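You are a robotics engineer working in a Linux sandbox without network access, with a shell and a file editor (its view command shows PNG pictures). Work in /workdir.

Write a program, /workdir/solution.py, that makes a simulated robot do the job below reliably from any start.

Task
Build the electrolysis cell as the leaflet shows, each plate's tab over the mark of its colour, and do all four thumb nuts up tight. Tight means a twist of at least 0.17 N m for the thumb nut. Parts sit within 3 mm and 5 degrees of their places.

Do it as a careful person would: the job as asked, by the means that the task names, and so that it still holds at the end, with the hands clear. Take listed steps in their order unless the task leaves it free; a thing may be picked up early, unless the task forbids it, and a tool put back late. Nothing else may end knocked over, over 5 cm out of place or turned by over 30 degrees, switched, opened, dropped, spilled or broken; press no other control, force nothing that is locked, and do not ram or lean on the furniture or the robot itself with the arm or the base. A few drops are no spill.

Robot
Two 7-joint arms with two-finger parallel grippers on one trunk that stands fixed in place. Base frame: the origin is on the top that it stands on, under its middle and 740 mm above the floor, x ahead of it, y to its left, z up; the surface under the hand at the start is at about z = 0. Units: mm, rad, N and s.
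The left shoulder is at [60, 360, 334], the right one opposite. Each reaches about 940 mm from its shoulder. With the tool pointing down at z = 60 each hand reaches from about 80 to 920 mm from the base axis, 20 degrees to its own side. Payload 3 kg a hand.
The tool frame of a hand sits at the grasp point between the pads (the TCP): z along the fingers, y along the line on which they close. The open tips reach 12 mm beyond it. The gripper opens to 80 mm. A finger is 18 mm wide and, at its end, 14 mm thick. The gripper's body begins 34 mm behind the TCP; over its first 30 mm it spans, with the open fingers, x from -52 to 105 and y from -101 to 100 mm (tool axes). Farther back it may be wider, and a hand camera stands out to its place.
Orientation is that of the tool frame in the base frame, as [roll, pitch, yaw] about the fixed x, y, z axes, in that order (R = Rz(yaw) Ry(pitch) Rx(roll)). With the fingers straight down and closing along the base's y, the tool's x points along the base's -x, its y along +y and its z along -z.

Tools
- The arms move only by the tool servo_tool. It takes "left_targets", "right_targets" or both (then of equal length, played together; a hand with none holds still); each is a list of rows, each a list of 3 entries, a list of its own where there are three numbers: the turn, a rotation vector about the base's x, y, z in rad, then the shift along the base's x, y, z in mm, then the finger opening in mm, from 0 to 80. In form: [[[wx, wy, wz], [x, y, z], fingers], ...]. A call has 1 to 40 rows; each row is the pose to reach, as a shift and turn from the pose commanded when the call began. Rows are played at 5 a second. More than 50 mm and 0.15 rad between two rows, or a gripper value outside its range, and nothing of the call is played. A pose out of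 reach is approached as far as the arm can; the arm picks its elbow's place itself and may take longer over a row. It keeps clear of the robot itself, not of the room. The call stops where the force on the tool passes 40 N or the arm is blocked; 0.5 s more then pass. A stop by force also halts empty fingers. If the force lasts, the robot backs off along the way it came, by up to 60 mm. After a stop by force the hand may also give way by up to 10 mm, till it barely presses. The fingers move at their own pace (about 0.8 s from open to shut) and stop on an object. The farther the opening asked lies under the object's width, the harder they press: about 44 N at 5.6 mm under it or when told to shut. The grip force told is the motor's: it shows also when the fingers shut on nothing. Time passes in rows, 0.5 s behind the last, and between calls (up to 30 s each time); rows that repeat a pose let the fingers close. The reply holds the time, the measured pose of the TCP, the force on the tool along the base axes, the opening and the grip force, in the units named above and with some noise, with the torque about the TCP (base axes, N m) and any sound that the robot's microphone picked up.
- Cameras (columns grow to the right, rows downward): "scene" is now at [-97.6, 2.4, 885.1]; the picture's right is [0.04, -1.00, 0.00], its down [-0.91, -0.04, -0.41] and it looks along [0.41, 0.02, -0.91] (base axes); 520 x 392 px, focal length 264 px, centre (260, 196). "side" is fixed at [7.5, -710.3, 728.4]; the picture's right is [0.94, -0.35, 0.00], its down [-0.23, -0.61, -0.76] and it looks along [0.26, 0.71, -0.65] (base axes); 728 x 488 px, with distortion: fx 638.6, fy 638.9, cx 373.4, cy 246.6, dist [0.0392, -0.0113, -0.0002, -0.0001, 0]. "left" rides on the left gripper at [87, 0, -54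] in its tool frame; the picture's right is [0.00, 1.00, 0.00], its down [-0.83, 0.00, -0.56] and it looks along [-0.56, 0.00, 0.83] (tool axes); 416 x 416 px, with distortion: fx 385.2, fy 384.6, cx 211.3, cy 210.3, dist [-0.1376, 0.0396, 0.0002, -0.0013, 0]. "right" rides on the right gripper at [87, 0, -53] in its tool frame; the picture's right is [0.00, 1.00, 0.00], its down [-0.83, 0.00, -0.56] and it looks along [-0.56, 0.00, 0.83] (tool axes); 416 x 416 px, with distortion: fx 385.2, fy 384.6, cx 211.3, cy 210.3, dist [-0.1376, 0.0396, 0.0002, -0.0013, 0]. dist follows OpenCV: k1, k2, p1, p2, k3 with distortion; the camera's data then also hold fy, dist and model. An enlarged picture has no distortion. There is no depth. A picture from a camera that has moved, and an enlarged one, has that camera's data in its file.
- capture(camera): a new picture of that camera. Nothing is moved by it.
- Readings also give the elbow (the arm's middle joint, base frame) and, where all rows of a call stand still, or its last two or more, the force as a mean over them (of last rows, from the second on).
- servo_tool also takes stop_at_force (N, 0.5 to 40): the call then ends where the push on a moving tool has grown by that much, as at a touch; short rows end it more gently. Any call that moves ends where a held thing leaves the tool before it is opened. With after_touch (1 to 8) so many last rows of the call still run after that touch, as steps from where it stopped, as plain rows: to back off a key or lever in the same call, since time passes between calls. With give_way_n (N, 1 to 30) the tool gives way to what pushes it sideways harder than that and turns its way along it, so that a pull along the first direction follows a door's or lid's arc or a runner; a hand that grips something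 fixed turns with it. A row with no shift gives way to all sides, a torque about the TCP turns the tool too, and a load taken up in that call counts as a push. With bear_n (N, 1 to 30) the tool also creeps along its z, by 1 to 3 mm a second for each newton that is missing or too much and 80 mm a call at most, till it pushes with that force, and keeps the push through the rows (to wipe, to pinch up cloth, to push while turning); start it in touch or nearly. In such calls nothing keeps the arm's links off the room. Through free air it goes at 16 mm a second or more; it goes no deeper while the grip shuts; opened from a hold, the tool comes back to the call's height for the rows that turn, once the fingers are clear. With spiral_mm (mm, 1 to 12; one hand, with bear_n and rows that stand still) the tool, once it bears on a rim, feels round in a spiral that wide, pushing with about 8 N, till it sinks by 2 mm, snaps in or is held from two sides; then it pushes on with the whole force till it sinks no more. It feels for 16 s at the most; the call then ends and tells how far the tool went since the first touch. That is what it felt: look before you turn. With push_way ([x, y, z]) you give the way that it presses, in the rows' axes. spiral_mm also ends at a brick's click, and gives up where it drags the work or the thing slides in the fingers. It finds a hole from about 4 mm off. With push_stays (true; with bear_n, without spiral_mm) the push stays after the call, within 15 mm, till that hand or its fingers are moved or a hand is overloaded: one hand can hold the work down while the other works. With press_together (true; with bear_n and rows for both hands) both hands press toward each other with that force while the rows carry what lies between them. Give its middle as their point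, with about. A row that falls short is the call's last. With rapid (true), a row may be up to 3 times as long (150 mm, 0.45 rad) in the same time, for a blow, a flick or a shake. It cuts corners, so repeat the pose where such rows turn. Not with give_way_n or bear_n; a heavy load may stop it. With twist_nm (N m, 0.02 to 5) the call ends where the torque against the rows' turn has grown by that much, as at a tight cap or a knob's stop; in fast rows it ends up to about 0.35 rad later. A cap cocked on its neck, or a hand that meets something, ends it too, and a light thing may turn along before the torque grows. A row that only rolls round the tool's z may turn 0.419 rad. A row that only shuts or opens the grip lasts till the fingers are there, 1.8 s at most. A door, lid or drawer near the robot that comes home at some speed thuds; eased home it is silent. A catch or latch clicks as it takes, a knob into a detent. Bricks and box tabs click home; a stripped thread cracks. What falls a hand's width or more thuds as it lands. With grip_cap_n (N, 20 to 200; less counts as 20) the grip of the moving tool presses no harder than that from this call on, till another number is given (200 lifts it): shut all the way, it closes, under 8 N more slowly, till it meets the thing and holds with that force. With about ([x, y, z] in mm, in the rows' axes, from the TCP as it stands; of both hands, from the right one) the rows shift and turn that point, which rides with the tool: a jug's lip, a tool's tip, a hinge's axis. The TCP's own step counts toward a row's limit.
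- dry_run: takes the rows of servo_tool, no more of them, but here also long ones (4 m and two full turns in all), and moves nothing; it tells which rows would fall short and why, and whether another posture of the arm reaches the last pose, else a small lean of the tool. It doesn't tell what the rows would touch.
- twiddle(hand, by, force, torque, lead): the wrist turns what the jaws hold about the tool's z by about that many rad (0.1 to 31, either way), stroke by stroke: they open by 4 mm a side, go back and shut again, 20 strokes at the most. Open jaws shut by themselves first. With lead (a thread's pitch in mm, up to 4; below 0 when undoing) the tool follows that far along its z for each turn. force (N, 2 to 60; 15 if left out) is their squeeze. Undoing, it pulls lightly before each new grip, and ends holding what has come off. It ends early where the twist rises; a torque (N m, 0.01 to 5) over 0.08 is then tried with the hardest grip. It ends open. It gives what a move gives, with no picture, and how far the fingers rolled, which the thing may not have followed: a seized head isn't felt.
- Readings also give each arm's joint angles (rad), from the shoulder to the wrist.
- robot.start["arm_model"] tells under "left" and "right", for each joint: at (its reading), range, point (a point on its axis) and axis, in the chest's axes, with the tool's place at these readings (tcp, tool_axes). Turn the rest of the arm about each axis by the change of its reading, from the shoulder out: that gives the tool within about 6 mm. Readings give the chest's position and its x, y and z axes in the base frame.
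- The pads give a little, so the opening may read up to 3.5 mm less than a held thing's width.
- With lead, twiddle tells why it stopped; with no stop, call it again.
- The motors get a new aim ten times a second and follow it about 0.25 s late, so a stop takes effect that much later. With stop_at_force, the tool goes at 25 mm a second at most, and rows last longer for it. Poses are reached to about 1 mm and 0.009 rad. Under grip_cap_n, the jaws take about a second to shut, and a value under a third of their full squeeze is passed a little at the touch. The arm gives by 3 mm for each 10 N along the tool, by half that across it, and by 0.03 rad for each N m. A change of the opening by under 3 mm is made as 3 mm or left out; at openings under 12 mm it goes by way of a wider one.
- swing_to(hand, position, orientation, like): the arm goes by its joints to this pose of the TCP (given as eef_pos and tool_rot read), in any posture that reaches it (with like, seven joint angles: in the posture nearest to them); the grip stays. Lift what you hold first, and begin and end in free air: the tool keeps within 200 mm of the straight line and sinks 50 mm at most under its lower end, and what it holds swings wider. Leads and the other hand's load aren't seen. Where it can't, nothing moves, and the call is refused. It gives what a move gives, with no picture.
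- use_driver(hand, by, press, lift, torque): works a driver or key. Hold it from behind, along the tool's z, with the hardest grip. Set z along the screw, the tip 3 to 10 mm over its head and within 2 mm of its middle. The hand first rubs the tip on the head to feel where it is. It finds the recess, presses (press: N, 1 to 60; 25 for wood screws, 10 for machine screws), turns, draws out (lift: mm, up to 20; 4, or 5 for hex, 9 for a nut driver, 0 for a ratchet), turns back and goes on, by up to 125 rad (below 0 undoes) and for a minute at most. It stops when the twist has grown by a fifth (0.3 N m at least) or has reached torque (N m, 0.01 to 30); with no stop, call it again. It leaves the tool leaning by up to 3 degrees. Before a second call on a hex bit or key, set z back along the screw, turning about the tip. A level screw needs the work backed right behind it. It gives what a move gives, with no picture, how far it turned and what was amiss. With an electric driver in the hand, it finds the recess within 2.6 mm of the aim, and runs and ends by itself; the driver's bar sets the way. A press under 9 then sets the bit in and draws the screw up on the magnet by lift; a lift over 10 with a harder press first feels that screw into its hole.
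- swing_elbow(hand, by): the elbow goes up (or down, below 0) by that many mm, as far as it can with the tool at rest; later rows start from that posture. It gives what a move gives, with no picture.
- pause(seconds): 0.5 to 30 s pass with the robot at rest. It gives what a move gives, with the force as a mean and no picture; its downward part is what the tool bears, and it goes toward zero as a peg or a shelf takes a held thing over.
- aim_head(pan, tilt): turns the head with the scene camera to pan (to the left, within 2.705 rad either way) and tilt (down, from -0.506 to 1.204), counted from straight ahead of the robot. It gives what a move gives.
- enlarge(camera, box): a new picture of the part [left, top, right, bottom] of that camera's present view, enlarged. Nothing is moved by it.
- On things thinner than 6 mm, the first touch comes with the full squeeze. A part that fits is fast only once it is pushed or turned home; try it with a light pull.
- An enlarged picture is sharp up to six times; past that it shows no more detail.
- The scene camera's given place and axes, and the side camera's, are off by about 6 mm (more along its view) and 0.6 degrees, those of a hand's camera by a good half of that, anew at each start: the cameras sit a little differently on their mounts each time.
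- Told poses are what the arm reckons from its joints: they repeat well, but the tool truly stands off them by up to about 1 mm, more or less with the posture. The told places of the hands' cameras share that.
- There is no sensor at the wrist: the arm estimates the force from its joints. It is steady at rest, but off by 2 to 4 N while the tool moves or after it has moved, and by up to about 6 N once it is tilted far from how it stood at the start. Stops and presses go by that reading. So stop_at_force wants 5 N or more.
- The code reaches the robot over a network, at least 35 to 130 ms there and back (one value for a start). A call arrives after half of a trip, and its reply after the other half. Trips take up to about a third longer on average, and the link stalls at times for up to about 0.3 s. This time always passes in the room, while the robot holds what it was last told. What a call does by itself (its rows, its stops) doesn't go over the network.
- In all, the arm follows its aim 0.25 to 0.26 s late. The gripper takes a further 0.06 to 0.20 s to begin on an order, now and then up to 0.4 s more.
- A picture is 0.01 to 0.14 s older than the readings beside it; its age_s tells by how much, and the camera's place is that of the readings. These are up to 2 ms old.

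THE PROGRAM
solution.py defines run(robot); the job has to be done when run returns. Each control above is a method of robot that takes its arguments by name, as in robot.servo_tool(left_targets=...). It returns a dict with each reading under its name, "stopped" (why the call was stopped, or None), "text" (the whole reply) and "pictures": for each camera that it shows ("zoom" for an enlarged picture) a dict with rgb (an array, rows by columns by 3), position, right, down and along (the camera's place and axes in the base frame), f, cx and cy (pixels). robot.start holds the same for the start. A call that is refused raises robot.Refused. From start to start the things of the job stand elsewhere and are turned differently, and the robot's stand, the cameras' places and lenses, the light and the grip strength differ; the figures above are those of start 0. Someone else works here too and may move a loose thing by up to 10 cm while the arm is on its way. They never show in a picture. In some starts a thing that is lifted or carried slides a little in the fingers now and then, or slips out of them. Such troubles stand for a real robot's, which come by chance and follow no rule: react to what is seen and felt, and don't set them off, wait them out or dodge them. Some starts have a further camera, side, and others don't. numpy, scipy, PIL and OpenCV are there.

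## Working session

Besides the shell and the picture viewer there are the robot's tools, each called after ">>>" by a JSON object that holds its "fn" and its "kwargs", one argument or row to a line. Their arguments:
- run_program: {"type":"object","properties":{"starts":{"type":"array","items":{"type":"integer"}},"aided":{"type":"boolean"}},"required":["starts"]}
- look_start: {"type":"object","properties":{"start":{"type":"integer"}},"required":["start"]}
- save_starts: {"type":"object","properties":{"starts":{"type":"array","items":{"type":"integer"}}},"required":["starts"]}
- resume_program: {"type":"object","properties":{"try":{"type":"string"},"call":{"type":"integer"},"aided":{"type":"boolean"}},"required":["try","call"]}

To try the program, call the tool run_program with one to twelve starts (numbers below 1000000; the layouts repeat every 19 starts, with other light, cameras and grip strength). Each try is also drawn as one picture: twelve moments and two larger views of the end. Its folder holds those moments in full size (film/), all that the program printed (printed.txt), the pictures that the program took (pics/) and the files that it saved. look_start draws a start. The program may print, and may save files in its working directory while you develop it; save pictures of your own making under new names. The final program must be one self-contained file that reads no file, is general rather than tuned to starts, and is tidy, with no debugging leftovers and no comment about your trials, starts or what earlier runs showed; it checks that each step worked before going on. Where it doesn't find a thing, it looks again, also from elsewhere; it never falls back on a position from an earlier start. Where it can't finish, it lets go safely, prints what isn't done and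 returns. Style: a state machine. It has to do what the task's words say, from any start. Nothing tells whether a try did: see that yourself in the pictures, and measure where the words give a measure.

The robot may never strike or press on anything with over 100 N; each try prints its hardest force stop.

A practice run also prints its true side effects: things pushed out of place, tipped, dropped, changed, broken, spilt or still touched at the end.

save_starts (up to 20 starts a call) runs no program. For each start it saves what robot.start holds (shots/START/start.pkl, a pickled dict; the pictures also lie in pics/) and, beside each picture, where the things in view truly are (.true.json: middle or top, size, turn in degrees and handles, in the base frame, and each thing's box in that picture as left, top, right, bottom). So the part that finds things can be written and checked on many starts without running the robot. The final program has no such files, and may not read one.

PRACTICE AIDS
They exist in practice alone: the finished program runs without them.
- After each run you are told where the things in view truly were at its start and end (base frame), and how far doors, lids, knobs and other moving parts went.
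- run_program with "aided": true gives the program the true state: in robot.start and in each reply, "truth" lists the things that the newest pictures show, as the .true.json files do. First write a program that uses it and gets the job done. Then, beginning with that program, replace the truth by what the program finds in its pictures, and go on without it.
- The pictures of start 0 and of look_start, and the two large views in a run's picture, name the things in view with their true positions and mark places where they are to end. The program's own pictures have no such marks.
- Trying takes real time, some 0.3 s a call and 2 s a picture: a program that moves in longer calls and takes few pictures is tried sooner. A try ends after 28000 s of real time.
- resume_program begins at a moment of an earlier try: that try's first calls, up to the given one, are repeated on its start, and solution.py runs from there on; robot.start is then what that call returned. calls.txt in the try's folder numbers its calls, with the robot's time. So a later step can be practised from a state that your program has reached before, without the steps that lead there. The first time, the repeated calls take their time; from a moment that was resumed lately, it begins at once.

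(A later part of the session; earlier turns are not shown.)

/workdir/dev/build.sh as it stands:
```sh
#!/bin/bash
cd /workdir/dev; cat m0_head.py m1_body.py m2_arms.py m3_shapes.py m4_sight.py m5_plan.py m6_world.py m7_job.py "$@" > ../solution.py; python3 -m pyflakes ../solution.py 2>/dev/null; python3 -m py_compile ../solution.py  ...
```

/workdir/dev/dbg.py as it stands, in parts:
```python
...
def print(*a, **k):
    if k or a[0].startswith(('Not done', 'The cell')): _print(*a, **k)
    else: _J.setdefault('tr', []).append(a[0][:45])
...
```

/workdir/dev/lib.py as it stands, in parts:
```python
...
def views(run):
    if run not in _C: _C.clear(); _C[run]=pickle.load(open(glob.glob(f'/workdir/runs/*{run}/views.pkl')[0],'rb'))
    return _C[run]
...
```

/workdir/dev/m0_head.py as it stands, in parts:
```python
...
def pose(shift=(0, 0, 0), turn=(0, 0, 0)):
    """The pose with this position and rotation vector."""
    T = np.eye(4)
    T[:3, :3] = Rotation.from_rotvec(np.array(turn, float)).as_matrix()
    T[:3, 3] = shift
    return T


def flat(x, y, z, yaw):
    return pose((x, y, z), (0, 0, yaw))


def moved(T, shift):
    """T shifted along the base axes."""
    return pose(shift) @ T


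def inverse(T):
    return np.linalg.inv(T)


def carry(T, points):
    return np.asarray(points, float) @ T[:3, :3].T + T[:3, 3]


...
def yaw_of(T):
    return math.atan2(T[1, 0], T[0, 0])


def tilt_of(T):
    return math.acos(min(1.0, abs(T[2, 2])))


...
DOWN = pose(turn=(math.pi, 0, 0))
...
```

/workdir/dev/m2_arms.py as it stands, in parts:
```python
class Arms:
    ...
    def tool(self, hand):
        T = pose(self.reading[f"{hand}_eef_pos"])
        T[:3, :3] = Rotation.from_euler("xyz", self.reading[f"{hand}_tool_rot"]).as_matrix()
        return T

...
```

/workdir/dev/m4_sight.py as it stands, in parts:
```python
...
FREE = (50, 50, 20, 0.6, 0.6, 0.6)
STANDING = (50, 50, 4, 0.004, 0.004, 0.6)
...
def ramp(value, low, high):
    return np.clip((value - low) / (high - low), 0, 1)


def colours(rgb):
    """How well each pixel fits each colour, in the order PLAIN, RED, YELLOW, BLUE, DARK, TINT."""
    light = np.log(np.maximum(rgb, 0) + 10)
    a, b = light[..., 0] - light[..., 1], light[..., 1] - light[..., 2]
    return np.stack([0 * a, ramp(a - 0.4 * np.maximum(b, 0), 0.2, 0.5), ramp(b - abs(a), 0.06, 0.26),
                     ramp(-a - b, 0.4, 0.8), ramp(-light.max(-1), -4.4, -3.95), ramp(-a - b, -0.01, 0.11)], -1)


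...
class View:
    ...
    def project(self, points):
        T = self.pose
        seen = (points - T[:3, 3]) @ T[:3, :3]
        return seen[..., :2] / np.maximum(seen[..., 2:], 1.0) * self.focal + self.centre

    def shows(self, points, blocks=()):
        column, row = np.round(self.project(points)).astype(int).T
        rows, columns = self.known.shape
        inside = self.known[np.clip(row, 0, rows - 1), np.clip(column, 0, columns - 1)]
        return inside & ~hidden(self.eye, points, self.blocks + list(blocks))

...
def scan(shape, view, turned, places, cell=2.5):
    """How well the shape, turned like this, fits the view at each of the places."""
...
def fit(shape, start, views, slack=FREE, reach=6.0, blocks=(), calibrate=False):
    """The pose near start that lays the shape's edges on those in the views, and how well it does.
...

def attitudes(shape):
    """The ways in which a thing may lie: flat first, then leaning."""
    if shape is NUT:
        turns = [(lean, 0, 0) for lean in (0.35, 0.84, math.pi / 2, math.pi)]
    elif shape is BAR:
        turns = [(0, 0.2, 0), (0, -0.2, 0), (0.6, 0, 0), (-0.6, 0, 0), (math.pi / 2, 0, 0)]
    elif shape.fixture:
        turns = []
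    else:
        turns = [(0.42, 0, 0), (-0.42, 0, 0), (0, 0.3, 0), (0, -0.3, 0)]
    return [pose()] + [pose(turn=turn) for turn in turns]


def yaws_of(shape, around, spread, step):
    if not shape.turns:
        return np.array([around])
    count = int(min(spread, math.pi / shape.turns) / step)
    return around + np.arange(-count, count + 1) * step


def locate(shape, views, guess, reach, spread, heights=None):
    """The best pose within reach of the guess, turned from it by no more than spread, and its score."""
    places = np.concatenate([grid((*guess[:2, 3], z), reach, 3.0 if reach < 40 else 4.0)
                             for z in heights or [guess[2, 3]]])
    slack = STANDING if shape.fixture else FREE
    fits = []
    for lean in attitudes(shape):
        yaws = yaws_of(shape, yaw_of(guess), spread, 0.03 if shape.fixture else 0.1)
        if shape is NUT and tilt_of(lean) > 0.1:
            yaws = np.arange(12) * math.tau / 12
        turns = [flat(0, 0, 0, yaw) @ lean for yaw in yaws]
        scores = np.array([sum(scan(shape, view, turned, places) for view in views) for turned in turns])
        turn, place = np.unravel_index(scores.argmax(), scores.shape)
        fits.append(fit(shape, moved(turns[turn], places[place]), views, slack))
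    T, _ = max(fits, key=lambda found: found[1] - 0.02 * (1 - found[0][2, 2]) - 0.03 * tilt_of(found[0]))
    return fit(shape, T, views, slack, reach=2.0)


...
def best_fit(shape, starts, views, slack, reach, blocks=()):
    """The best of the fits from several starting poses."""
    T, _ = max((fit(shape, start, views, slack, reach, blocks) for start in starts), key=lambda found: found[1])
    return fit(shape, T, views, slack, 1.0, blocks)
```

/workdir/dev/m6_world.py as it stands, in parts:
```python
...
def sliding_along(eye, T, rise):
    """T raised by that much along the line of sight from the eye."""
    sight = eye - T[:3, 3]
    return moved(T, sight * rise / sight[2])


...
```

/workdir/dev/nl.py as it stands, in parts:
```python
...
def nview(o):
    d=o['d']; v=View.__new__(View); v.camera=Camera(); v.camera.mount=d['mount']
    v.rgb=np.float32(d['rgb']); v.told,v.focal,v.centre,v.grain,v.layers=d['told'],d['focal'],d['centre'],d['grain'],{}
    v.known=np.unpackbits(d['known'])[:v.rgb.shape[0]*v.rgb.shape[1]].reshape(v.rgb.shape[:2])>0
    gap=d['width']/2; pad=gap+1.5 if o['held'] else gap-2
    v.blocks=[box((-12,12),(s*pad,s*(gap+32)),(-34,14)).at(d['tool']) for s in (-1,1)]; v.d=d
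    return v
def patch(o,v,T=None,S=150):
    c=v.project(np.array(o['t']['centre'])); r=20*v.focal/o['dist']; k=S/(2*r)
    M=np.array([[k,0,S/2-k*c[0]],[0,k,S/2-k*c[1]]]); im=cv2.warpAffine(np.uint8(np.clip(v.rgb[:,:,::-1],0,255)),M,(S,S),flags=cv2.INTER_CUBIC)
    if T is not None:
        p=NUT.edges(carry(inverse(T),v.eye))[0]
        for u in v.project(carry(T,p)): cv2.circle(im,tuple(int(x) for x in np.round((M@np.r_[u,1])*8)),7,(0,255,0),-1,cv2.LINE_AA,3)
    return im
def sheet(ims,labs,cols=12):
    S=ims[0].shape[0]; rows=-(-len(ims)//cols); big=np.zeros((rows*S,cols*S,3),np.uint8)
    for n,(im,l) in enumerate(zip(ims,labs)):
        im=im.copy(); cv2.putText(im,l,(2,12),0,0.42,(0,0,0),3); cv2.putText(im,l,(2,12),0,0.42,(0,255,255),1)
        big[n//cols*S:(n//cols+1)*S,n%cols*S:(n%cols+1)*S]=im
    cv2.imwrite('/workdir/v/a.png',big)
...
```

View /workdir/v/a.png

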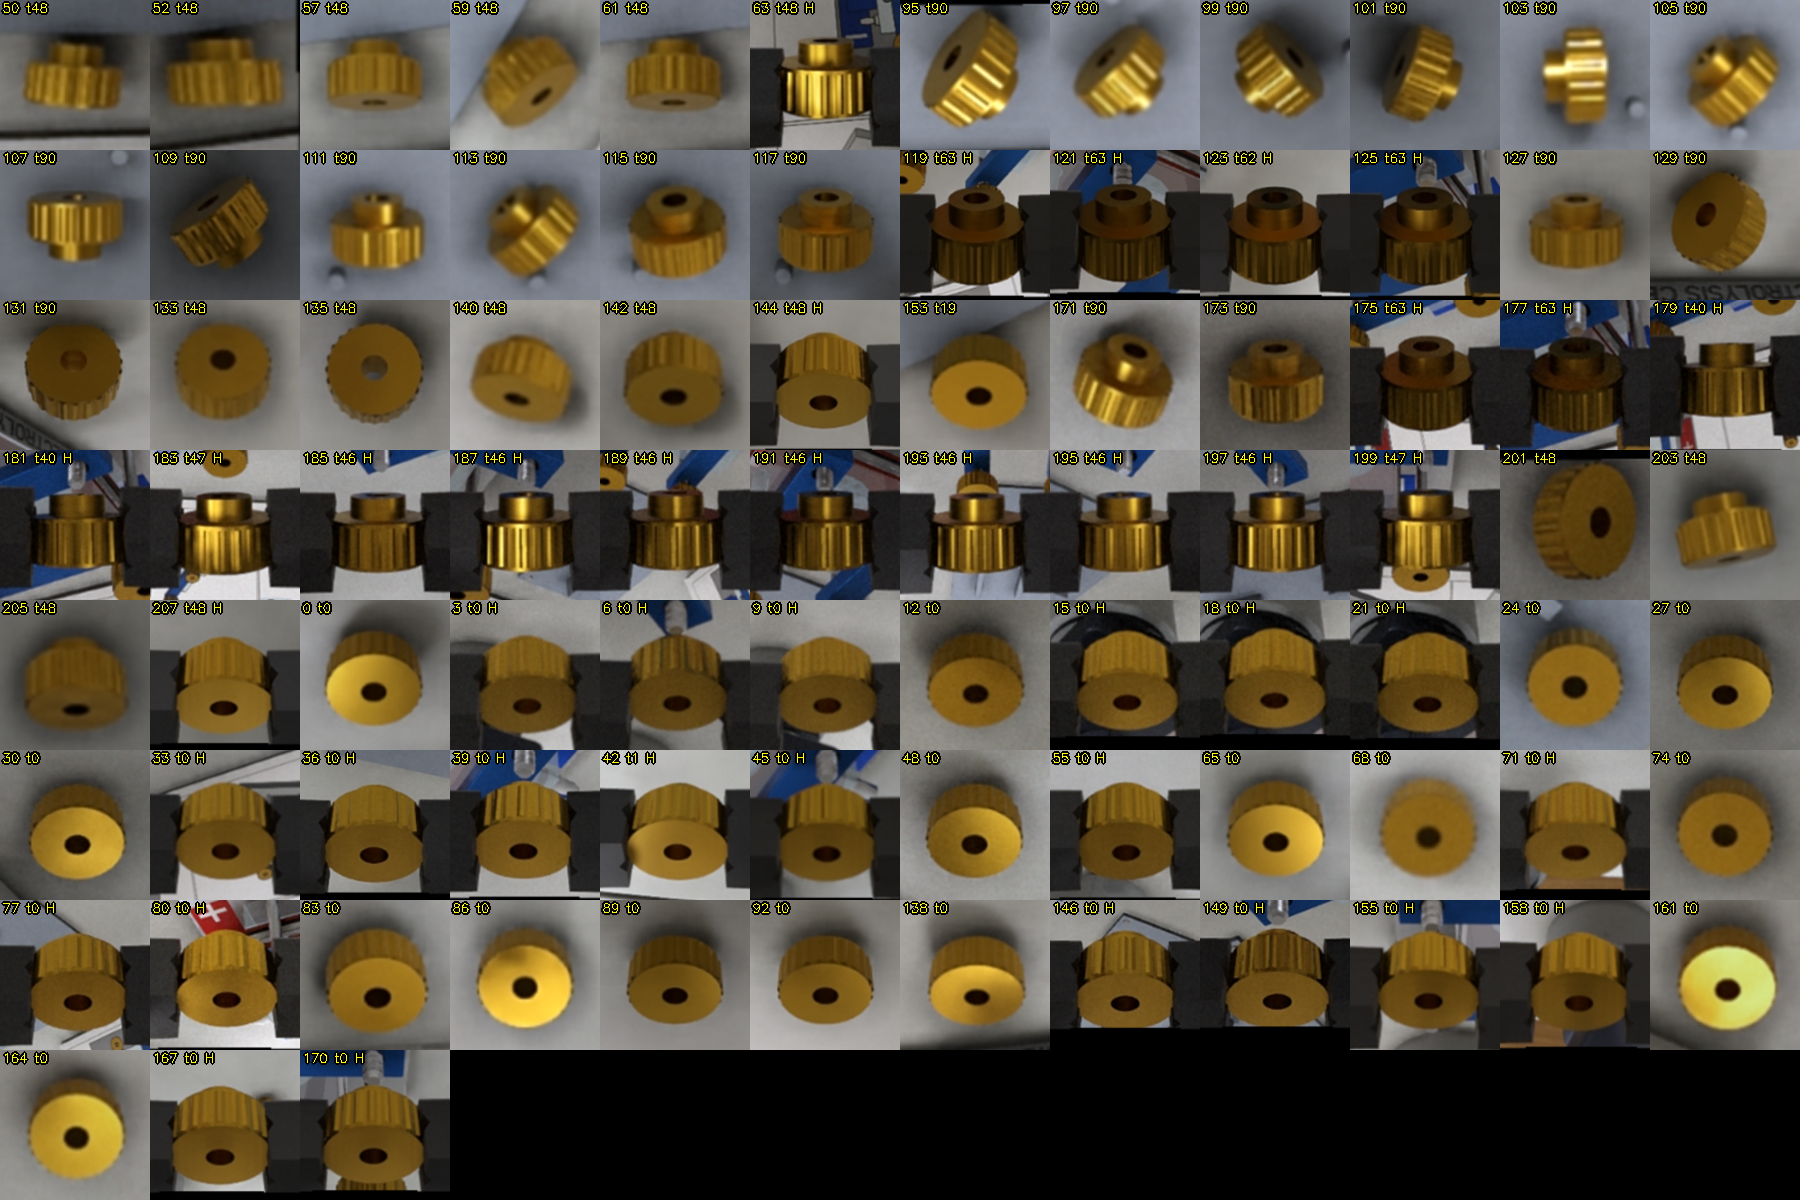

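```bash
cd /workdir/dev; cat > nutest.py <<'E'
class NutCloseUp:
    """A view's surroundings of a place, as cues to how a nut lies there: brass, a dark bore, a smooth face."""
    SIZE, SCALE, PLAY = 104, 2.0, 14     # pixels, pixels to a mm, pixels
    RING = np.array([(math.cos(a), math.sin(a), 0) for a in np.arange(24) * math.tau / 24])

    def __init__(self, view, place):
        self.view, self.place = view, place
        self.depth = (place - view.eye) @ view.pose[:3, 2]
        self.zoom = self.SCALE * self.depth / view.focal
        self.corner = view.project(place) - self.SIZE / 2 / self.zoom
        pixels = np.float32(np.stack(np.meshgrid(range(self.SIZE), range(self.SIZE)), -1) / self.zoom + self.corner)
        rgb = cv2.remap(view.rgb, pixels, None, cv2.INTER_LINEAR)
        shown = view.shows(self.places_at(pixels.reshape(-1, 2))).reshape(self.SIZE, self.SIZE)
        light = np.log(np.maximum(rgb, 0) + 6)
        brass = ramp(light[..., :2].mean(2) - light[..., 2] - 0.5 * abs(light[..., 0] - light[..., 1] - 0.2), 0.25, 0.55)
        disc = cv2.getStructuringElement(cv2.MORPH_ELLIPSE, (19, 19))
        light = np.where(brass > 0.5, light[..., 1], light[..., 1].min())
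        bore = ramp(cv2.morphologyEx(light, cv2.MORPH_CLOSE, disc) - light, 0.15, 0.6)
        slope = np.hypot(cv2.Sobel(light, -1, 1, 0, scale=0.125), cv2.Sobel(light, -1, 0, 1, scale=0.125))
        cues = (np.maximum(brass, bore) - 0.5, 2 * (bore - 0.4), 0.5 * (0.3 - ramp(slope, 0.015, 0.06)))
        self.cues = np.float32(np.dstack(cues) * shown[..., None])

    def places_at(self, pixels):
        view = self.view
        return carry(view.pose, self.depth * np.c_[(pixels - view.centre) / view.focal, np.ones(len(pixels))])

    def drawing(self, T):
        """Where the cues should show for a nut at T."""
        def fill(layer, shade, *rings):
            points = np.concatenate([radius * self.RING + (0, 0, z) for radius, z in rings])
            outline = cv2.convexHull(np.int32((self.view.project(carry(T, points)) - self.corner) * self.zoom * 16))
            cv2.fillConvexPoly(layer, outline, shade, cv2.LINE_AA, 4)

        body, bore, face = layers = np.zeros((3, self.SIZE, self.SIZE), np.uint8)
        fill(body, 255, (11.2, -2.5), (11.2, 7.2))
        fill(body, 255, (6.1, -2.5), (6.1, -7.2))
        height = carry(inverse(T), self.view.eye)[2]
        if height > 7.5:
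            fill(face, 255, (9.5, 7.5))
            fill(face, 0, (4.7, 7.5))
        if abs(height) > 7.5:
            fill(bore, 255, (2.8, math.copysign(7.5, height)))
        return np.float32(np.dstack(layers)) / 255

    def likeness(self, T):
        return float((self.drawing(T) * self.cues).sum())

    def shifted(self, turned):
        """The nut, turned like this and moved across the view to where it fits best, and its likeness."""
        inner = slice(self.PLAY, -self.PLAY)
        scores = cv2.matchTemplate(self.cues, self.drawing(moved(turned, self.place))[inner, inner], cv2.TM_CCORR)
        _, best, _, at = cv2.minMaxLoc(scores)
        pixel = self.corner + (np.array([at]) - self.PLAY + self.SIZE / 2) / self.zoom
        return moved(turned, self.places_at(pixel)[0]), best
E
cat > t24.py <<'E'
from nl import *
import time
exec(open('nutest.py').read())
rng=np.random.default_rng(0)
TURNS=[flat(0,0,0,yaw)@pose(turn=(lean,0,0)) for lean in np.arange(16)*math.pi/15 for yaw in np.linspace(0,math.tau,max(1,round(30*math.sin(lean))),endpoint=False)]
print(len(TURNS))
res=[];ims=[];labs=[];t0=time.time()
for n,o in enumerate(N):
    if o['t']['tilt']<=8 and n%2: continue
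    v=nview(o); c=np.array(o['t']['centre'])+rng.normal(0,1.5,3)
    C=NutCloseUp(v,c); F=sorted((C.shifted(t) for t in TURNS),key=lambda f:-f[1])
    T,s=F[0]; rival=next(f for f in F if f[0][:3,2]@T[:3,2]<math.cos(0.6))
    tilt=math.degrees(math.acos(np.clip(T[2,2],-1,1)))
    res.append((n,o['held'],o['t']['tilt'],tilt,s,s-rival[1]))
    if abs(tilt-o['t']['tilt'])>14:
        ims+=[patch(o,v,T),cv2.resize(np.uint8(np.clip(C.cues*200+128,0,255)),(150,150))]; labs+=['%d t%d>%d %.0f'%(n,o['t']['tilt'],tilt,s-rival[1]),'']
R=np.array(res); print(len(R),len(ims)//2,(time.time()-t0)/len(R)); print(np.percentile(R[:,4],[0,5,50,100]),np.percentile(R[:,5],[0,5,25,50]))
if ims: sheet(ims[:96],labs[:96])
E
python3 t24.py
```

```text
288
154 13 0.5254599800357571
[ 262.67  591.25  959.38 1326.63] [ 0.59 12.25 52.42 90.81]
```

View /workdir/v/a.png

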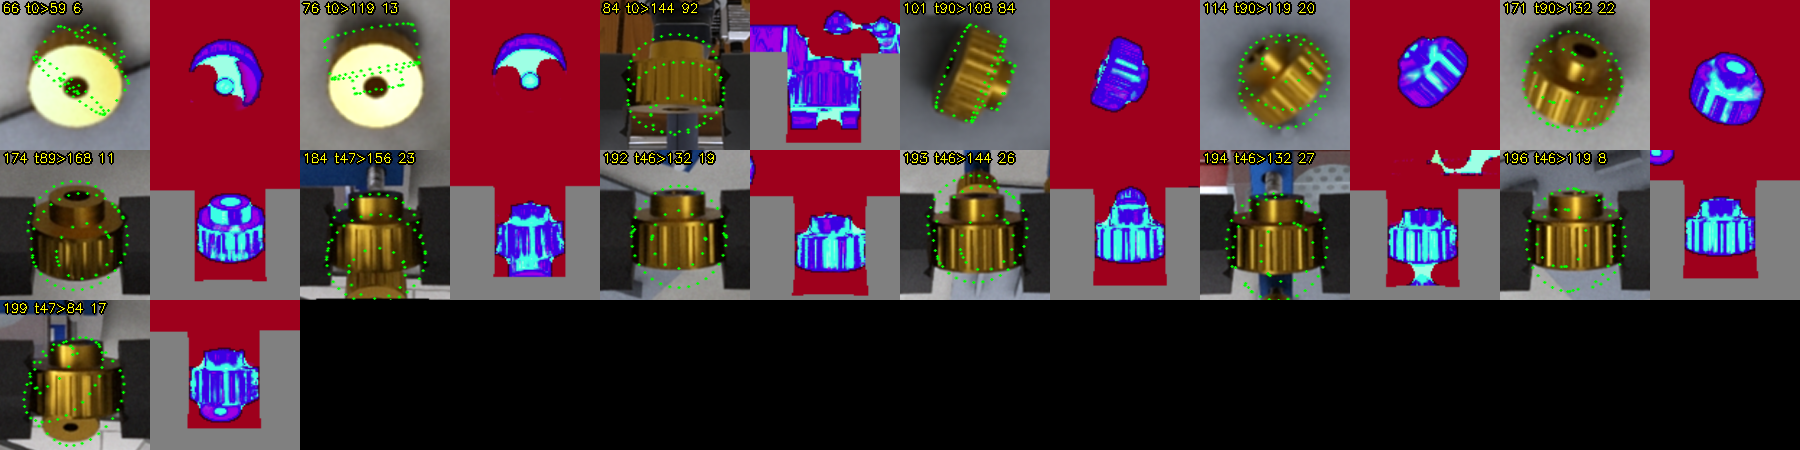

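```bash
cd /workdir/dev; python3 - <<'E'
s=open('nutest.py').read()
a=s.index("        brass = ramp("); b=s.index("        self.cues")
s=s[:a]+'''        brass = ramp(light[..., :2].mean(2) - light[..., 2] - 0.5 * abs(light[..., 0] - light[..., 1] - 0.2), 0.25, 0.55)
        brass, light = np.maximum(brass, colours(rgb)[..., YELLOW]), light[..., 1]
        around = cv2.medianBlur(np.uint8(40 * light), 25) / 40
        bore = cv2.morphologyEx(ramp(around - light, 0.1, 0.6), cv2.MORPH_OPEN, np.ones((4, 4)))
        slope = np.hypot(cv2.Sobel(light, -1, 1, 0, scale=0.125), cv2.Sobel(light, -1, 0, 1, scale=0.125))
        cues = (brass - 0.5, 2 * (np.maximum(bore, 0.7 * (1 - brass)) - 0.2), 0.5 * (0.3 - ramp(slope, 0.015, 0.06)))
'''+s[b:]
s=s.replace('''            fill(bore, 255, (2.8, math.copysign(7.5, height)))
''','''            fill(bore, 255, (2.8, math.copysign(7.5, height)))
''').replace("(np.maximum(bore, 0.7 * (1 - brass)) - 0.2)","(bore - 0.3)").replace("cues = (brass - 0.5,","cues = (np.maximum(brass, 0.5 * bore) - 0.5,")
open('nutest.py','w').write(s)
E
cat > t24.py <<'E'
from nl import *
import time
exec(open('nutest.py').read())
rng=np.random.default_rng(0)
TURNS=[flat(0,0,0,yaw)@pose(turn=(lean,0,0)) for lean in np.arange(16)*math.pi/15 for yaw in np.linspace(0,math.tau,max(1,round(30*math.sin(lean))),endpoint=False)]
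res=[];ims=[];labs=[];t0=time.time()
for n,o in enumerate(N):
    if o['t']['tilt']<=8 and n%2: continue
    v=nview(o); c=np.array(o['t']['centre'])+rng.normal(0,1.5,3); tool=o['d']['tool'].copy(); tool[:3,3]=0
    turns=[tool@pose(turn=(0,a,0))@DOWN for a in np.arange(60)*math.tau/60] if o['held'] else TURNS
    C=NutCloseUp(v,c); F=sorted((C.shifted(t) for t in turns),key=lambda f:-f[1])
    T,s=F[0]; rival=next(f for f in F if f[0][:3,2]@T[:3,2]<math.cos(0.6))
    tl=lambda T:math.degrees(math.acos(np.clip(T[2,2],-1,1))); tilt=tl(T)
    T2,s2=fit(NUT,T,[v],(3,3,3,.15,.15,.01),2.0)
    res.append((n,o['held'],o['t']['tilt'],tilt,s,s-rival[1],tl(T2),s2,C.likeness(T2),*(T2[:3,3]-o['t']['centre'])))
    if abs(tilt-o['t']['tilt'])>12:
        ims+=[patch(o,v,T),cv2.resize(np.uint8(np.clip(C.cues*200+128,0,255)),(150,150))]; labs+=['%d t%d>%d %.0f'%(n,o['t']['tilt'],tilt,s-rival[1]),'']
R=np.array(res); print(len(R),len(ims)//2,(time.time()-t0)/len(R)); print(np.percentile(R[:,4],[0,5,50,100]),np.percentile(R[:,5],[0,5,25,50]))
for held in (0,1):
  for up in (0,1):
    r=R[(R[:,1]==held)&((R[:,2]<8)==up)]; P=lambda x:np.percentile(x,[0,10,50,90,100]).round(2)
    print('held',held,'up',up,len(r),'coarse',P(r[:,3]-r[:,2]),'fit',P(r[:,6]-r[:,2]),'score',P(r[:,7]),'like',P(r[:,4]),'margin',P(r[:,5]))
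if ims: sheet(ims[:96],labs[:96])
E
python3 t24.py
```

```text
154 8 0.3739871173710018
[ 560.47  603.36  964.72 1246.41] [  3.43  27.78  68.43 110.83]
held 0 up 0 58 coarse [-12.  -6.   6.  12.  30.] fit [-6.1  -0.32  0.68  9.17 32.8 ] score [0.26 0.39 0.57 0.75 0.78] like [ 560.47  594.04  766.55 1173.33 1240.66] margin [  3.43  33.65  80.58 126.88 180.82]
held 0 up 1 26 coarse [0. 0. 0. 0. 0.] fit [0.16 0.42 0.81 1.31 2.03] score [0.67 0.71 0.76 0.79 0.8 ] like [ 727.11 1090.52 1192.   1244.21 1246.41] margin [ 42.33  97.84 134.03 159.29 163.4 ]
held 1 up 0 41 coarse [-22.01 -10.11  -3.     3.7  126.77] fit [-12.44 -10.1   -1.93   0.47 122.92] score [0.17 0.21 0.31 0.48 0.63] like [ 603.8   629.93  713.8  1028.44 1156.82] margin [  5.44  40.21 127.4  156.62 173.02]
held 1 up 1 29 coarse [-1.73 -0.07  0.24  6.14 15.07] fit [-0.69 -0.32  0.22  0.54  9.97] score [0.21 0.44 0.58 0.67 0.71] like [ 663.25 1050.67 1102.92 1127.98 1169.15] margin [ 37.22  54.7  105.   134.86 140.65]
```

View /workdir/v/a.png

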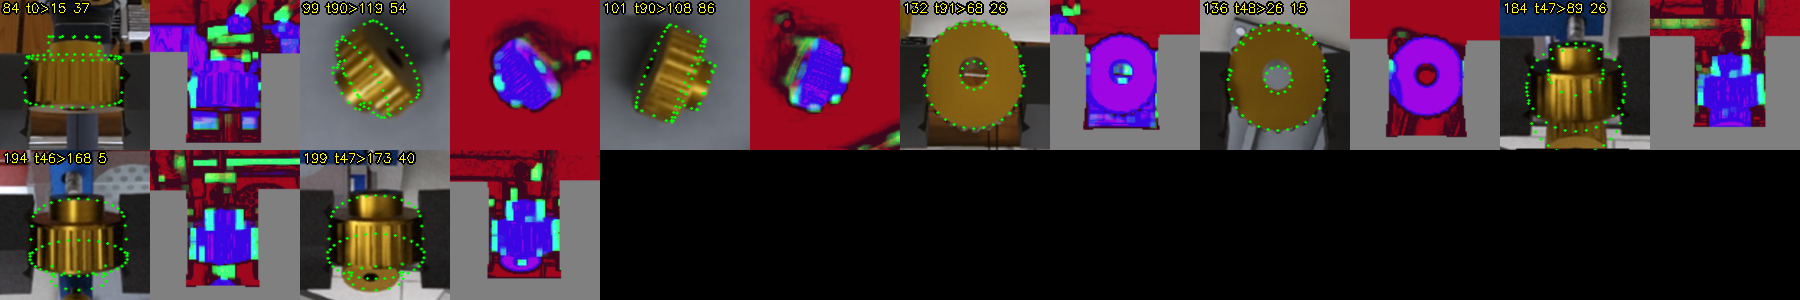

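```bash
cd /workdir/dev; cat >> nutest.py <<'E'


def nut_pose(view, place, turns, slack):
    """How the nut near the place lies, turned about like one of the turns, and the score of that pose."""
    close_up = NutCloseUp(view, place)
    likeliest = sorted(map(close_up.shifted, turns), key=lambda found: -found[1])[:5]
    T, _ = max((fit(NUT, T, [view], slack, 2.0) for T, _ in likeliest),
               key=lambda found: close_up.likeness(found[0]) + 400 * found[1])
    return fit(NUT, T, [view], slack, 1.0)
E
cat > t25.py <<'E'
from nl import *
import time
exec(open('nutest.py').read())
rng=np.random.default_rng(0)
TURNS=[flat(0,0,0,yaw)@pose(turn=(lean,0,0)) for lean in np.arange(16)*math.pi/15 for yaw in np.linspace(0,math.tau,max(1,round(30*math.sin(lean))),endpoint=False)]
res=[];ims=[];labs=[];t0=time.time(); tl=lambda T:math.degrees(math.acos(np.clip(T[2,2],-1,1)))
for n,o in enumerate(N):
    if o['t']['tilt']<=8 and n%2 and not o['held']: continue
    v=nview(o); tool=o['d']['tool']; c=np.array(o['t']['centre'])
    if o['held']:
        if o['d']['held'] is None: continue
        T,s=nut_pose(v,carry(tool,(0,0,7)),[flat(0,0,0,0)@np.r_[np.c_[tool[:3,:3],[0,0,0]],[[0,0,0,1]]]@pose(turn=(0,a,0))@DOWN for a in np.arange(60)*math.tau/60],(3,3,3,.1,.1,.01))
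        H=o['d']['held']; closing=abs(H[1,:3])
        To,so=best_fit(NUT,[tool@pose((x,0,z))@H for x in (-6,-3,0,3,6) for z in (-3,0,3)],[v],(*(3-2*closing),.02,.02,.01),2.5)
        e=(T-To)[:3,3]@tool[:3,:3]
    else:
        To,so=locate(NUT,[v],pose(c+rng.normal(0,4,3)),24,.35)
        T,s=nut_pose(v,To[:3,3],TURNS,(3,3,3,.15,.15,.01)); e=(T-To)[:3,3]
    res.append((n,o['held'],o['t']['tilt'],tl(To),so,tl(T),s,np.linalg.norm(To[:3,3]-c),np.linalg.norm(T[:3,3]-c),*e))
    if abs(tl(T)-o['t']['tilt'])>8 or s<.33 or res[-1][8]>3.5:
        ims+=[patch(o,v,T)]; labs+=['%d t%d>%d %.2f %.0f'%(n,o['t']['tilt'],tl(T),s,res[-1][8])]
R=np.array(res); print(len(R),len(ims),(time.time()-t0)/len(R))
for held in (0,1):
  for up in (0,1):
    r=R[(R[:,1]==held)&((R[:,2]<8)==up)]; P=lambda x:np.percentile(x,[0,10,50,90,100]).round(2)
    print('held',held,'up',up,len(r),'\n old tilt',P(r[:,3]-r[:,2]),'score',P(r[:,4]),'pos',P(r[:,7]),'\n new tilt',P(r[:,5]-r[:,2]),'score',P(r[:,6]),'pos',P(r[:,8]),'\n diff',P(r[:,9]),P(r[:,10]),P(r[:,11]))
if ims: sheet(ims[:96],labs[:96])
E
python3 t25.py
```

```text
188 41 0.5789087998106125
held 0 up 0 58 
 old tilt [-86.72 -81.   -24.09   1.    10.58] score [0.31 0.38 0.5  0.76 0.79] pos [ 0.4   0.79  4.12 13.79 28.6 ] 
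 new tilt [-0.74 -0.24  0.96 17.5  34.01] score [0.27 0.36 0.59 0.76 0.79] pos [ 0.48  0.71  1.65 10.95 25.69] 
 diff [-5.99 -4.3  -0.09  1.27  4.14] [-4.98 -2.65 -0.44  0.06  2.11] [-4.12 -1.09  0.16  5.9   9.64]
held 0 up 1 26 
 old tilt [0.05 0.38 0.79 1.38 2.28] score [0.67 0.73 0.76 0.78 0.79] pos [0.36 0.44 0.88 1.29 1.63] 
 new tilt [0.26 0.49 0.8  1.39 2.22] score [0.67 0.73 0.76 0.79 0.79] pos [0.38 0.45 0.89 1.33 1.48] 
 diff [-0.13 -0.06 -0.02  0.04  0.13] [-0.11 -0.05  0.02  0.06  0.12] [-0.19 -0.07 -0.04  0.13  0.19]
held 1 up 0 41 
 old tilt [-72.42 -60.78 -41.88  -0.75   0.56] score [0.22 0.29 0.33 0.48 0.61] pos [ 0.59  1.09 20.81 33.22 35.42] 
 new tilt [-10.02  -4.38  -0.13   0.5  131.93] score [0.23 0.26 0.32 0.46 0.63] pos [0.16 0.48 0.96 3.01 7.09] 
 diff [-3.49 -0.15 14.52 26.54 27.73] [-1.1  -0.56  0.15  0.94  1.58] [-22.46 -18.47 -10.54   0.2    1.39]
held 1 up 1 63 
 old tilt [-0.65 -0.29  0.25  0.55  0.75] score [0.27 0.46 0.53 0.63 0.7 ] pos [0.17 0.42 0.73 1.08 1.75] 
 new tilt [-0.67 -0.15  0.23  0.6  15.74] score [0.33 0.46 0.59 0.65 0.71] pos [0.17 0.51 0.78 1.15 5.66] 
 diff [-4.22 -0.2  -0.03  0.18  2.95] [-1.04 -0.04  0.    0.02  0.29] [-4.78 -0.11  0.02  0.13  4.14]
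```

View /workdir/v/a.png

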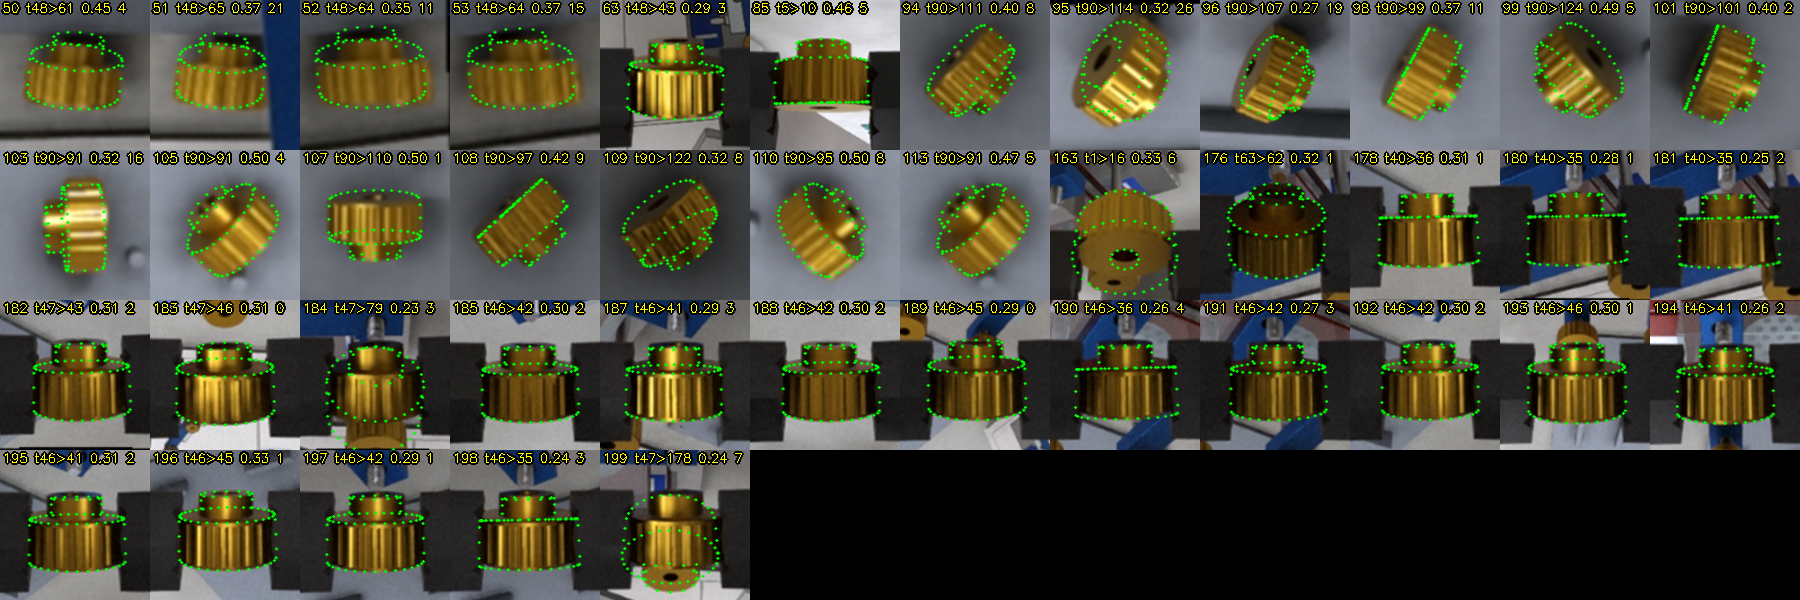

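```bash
cd /workdir/dev; python3 - <<'E'
s=open('m4_sight.py').read()
n=open('nutest.py').read()
n=n[:n.index("def nut_pose")]
n+='''def nut_pose(view, guess, turns):
    """How the nut near the guess lies, as guessed or about like one of the turns, and the score of that pose."""
    close_up, slack = NutCloseUp(view, guess[:3, 3]), (2, 2, 2, 0.04, 0.04, 0.01)
    likeliest = sorted(map(close_up.shifted, turns), key=lambda found: -found[1])[:5]
    T, _ = max((fit(NUT, start, [view], slack, 2.0) for start in [guess] + [T for T, _ in likeliest]),
               key=lambda found: close_up.likeness(found[0]) + 400 * found[1])
    return fit(NUT, T, [view], slack, 1.0)


'''
s=s.replace("def attitudes(shape):",n+"def attitudes(shape):")
s=s.replace('''    if shape is NUT:
        turns = [(lean, 0, 0) for lean in (0.35, 0.84, math.pi / 2, math.pi)]
    elif shape is BAR:''','''    if shape is NUT:
        leans = itertools.product(np.arange(24) * math.tau / 24, (0.35, 0.84, math.pi / 2))
        return [pose(), DOWN] + [flat(0, 0, 0, yaw) @ pose(turn=(lean, 0, 0)) for yaw, lean in leans]
    if shape is BAR:''')
s=s.replace('''    slack = STANDING if shape.fixture else FREE
    fits = []
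    for lean in attitudes(shape):
        yaws = yaws_of(shape, yaw_of(guess), spread, 0.03 if shape.fixture else 0.1)
        if shape is NUT and tilt_of(lean) > 0.1:
            yaws = np.arange(12) * math.tau / 12
        turns''','''    if shape is NUT:
        scores = sum(scan(shape, view, pose(), places) for view in views)
        return nut_pose(views[0], pose(places[scores.argmax()]), attitudes(shape))
    slack = STANDING if shape.fixture else FREE
    fits = []
    for lean in attitudes(shape):
        yaws = yaws_of(shape, yaw_of(guess), spread, 0.03 if shape.fixture else 0.1)
        turns''')
open('m4_sight.py','w').write(s)
E
cat > t25.py <<'E'
from nl import *
import time
rng=np.random.default_rng(0)
res=[];ims=[];labs=[];t0=time.time(); tl=lambda T:math.degrees(math.acos(np.clip(T[2,2],-1,1)))
for n,o in enumerate(N):
    v=nview(o); tool=o['d']['tool']; c=np.array(o['t']['centre'])
    if o['held']:
        if o['d']['held'] is None: continue
        R=moved(tool,-tool[:3,3]); H=o['d']['held']
        if np.linalg.norm(H[:3,3]-(0,0,7))>9: H=NUT_HELD
        T,s=nut_pose(v,tool@H,[R@pose(turn=(0,a,0))@DOWN for a in np.arange(60)*math.tau/60])
    else:
        T,s=locate(NUT,[v],pose(c+rng.normal(0,4,3)),*((24,.35) if n%2 else (60,3,(5,20))))
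        T=sliding_along(v.eye,T,c[2]-T[2,3]) if abs(c[2]-T[2,3])<3.5 or T[2,3]<c[2] else T
    res.append((n,o['held'],o['t']['tilt'],tl(T),s,np.linalg.norm(T[:3,3]-c)))
    if abs(tl(T)-o['t']['tilt'])>8 or s<(.2 if o['held'] else .36) or res[-1][5]>3.0:
        ims+=[patch(o,v,T)]; labs+=['%d t%d>%d %.2f %.0f'%(n,o['t']['tilt'],tl(T),s,res[-1][5])]
R=np.array(res); print(len(R),len(ims),(time.time()-t0)/len(R))
for held in (0,1):
  for up in (0,1):
    r=R[(R[:,1]==held)&((R[:,2]<8)==up)]; P=lambda x:np.percentile(x,[0,10,50,90,100]).round(2)
    print('held',held,'up',up,len(r),'tilt',P(r[:,3]-r[:,2]),'score',P(r[:,4]),'pos',P(r[:,5]))
if ims: sheet(ims[:96],labs[:96])
E
python3 t25.py
```

```text
209 34 0.2384433997304816
held 0 up 0 58 tilt [-1.99 -1.07  0.57  2.03  3.66] score [0.23 0.37 0.57 0.73 0.78] pos [ 0.11  0.28  0.64  4.8  16.6 ]
held 0 up 1 47 tilt [ 0.16  0.28  0.99  5.71 20.94] score [0.27 0.38 0.75 0.78 0.79] pos [ 0.01  0.31  0.71 10.88 19.54]
held 1 up 0 41 tilt [-11.17  -4.43  -0.31   3.89 132.  ] score [0.21 0.26 0.31 0.48 0.62] pos [0.16 0.46 1.13 3.91 7.06]
held 1 up 1 63 tilt [-0.73 -0.14  0.23  0.62 14.59] score [0.32 0.47 0.59 0.65 0.71] pos [0.17 0.47 0.77 1.15 5.44]
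```

View /workdir/v/a.png

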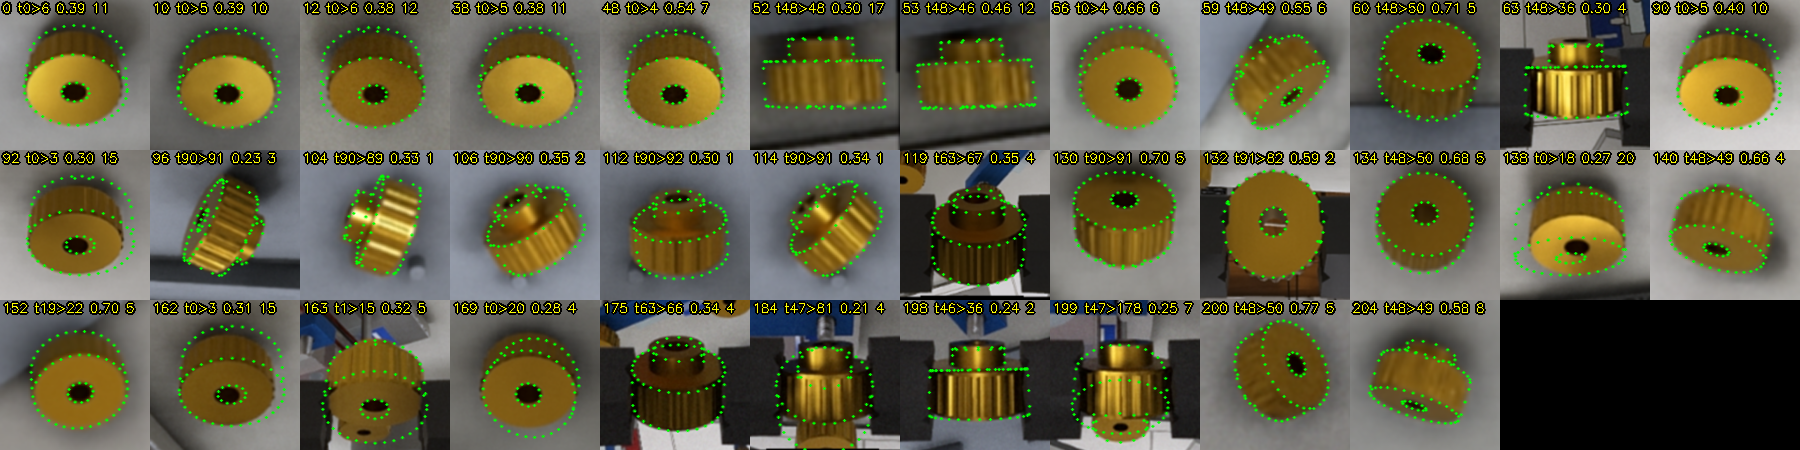

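```bash
cd /workdir/dev; python3 - <<'E'
s=open('m4_sight.py').read()
s=s.replace('''def nut_pose(view, guess, turns):
    """How the nut near the guess lies, as guessed or about like one of the turns, and the score of that pose."""
    close_up, slack = NutCloseUp(view, guess[:3, 3]), (2, 2, 2, 0.04, 0.04, 0.01)
    likeliest = sorted(map(close_up.shifted, turns), key=lambda found: -found[1])[:5]
    T, _ = max((fit(NUT, start, [view], slack, 2.0) for start in [guess] + [T for T, _ in likeliest]),
               key=lambda found: close_up.likeness(found[0]) + 400 * found[1])
''','''def nut_pose(view, guess, turns, doubt):
    """The pose and score of the nut near the guess, turned as guessed or about like one of the turns."""
    close_up, slack = NutCloseUp(view, guess[:3, 3]), (doubt, doubt, doubt, 0.03, 0.03, 0.01)
    likeliest = sorted(map(close_up.shifted, turns), key=lambda found: -found[1])[:4]
    starts = [guess] + [moved(T, (T[:3, 3] - view.eye) * k * doubt / close_up.depth) for T, _ in likeliest for k in (-1, 0, 1)]
    T, _ = max((fit(NUT, start, [view], slack, 2.0) for start in starts),
               key=lambda found: close_up.likeness(found[0]) + 600 * found[1])
''')
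s=s.replace("attitudes(shape))\n    slack","attitudes(shape), 9)\n    slack")
open('m4_sight.py','w').write(s)
E
sed -i 's/for a in np.arange(60)\*math.tau\/60\])/for a in np.arange(60)*math.tau\/60],2)/' t25.py; python3 t25.py
```

```text
209 9 0.3172069850720857
held 0 up 0 58 tilt [-2.11 -0.37  0.44  1.03  1.61] score [0.41 0.45 0.59 0.76 0.79] pos [0.16 0.29 0.56 1.03 1.57]
held 0 up 1 47 tilt [0.14 0.3  0.66 1.06 1.5 ] score [0.56 0.72 0.76 0.78 0.79] pos [0.04 0.3  0.5  1.   1.76]
held 1 up 0 41 tilt [-11.33  -9.31  -0.24   0.57 126.32] score [0.21 0.26 0.31 0.48 0.64] pos [0.17 0.51 1.08 3.73 8.89]
held 1 up 1 63 tilt [-0.65  0.05  0.29  0.71 10.91] score [0.3  0.47 0.59 0.65 0.7 ] pos [0.17 0.5  0.77 1.38 5.12]
```

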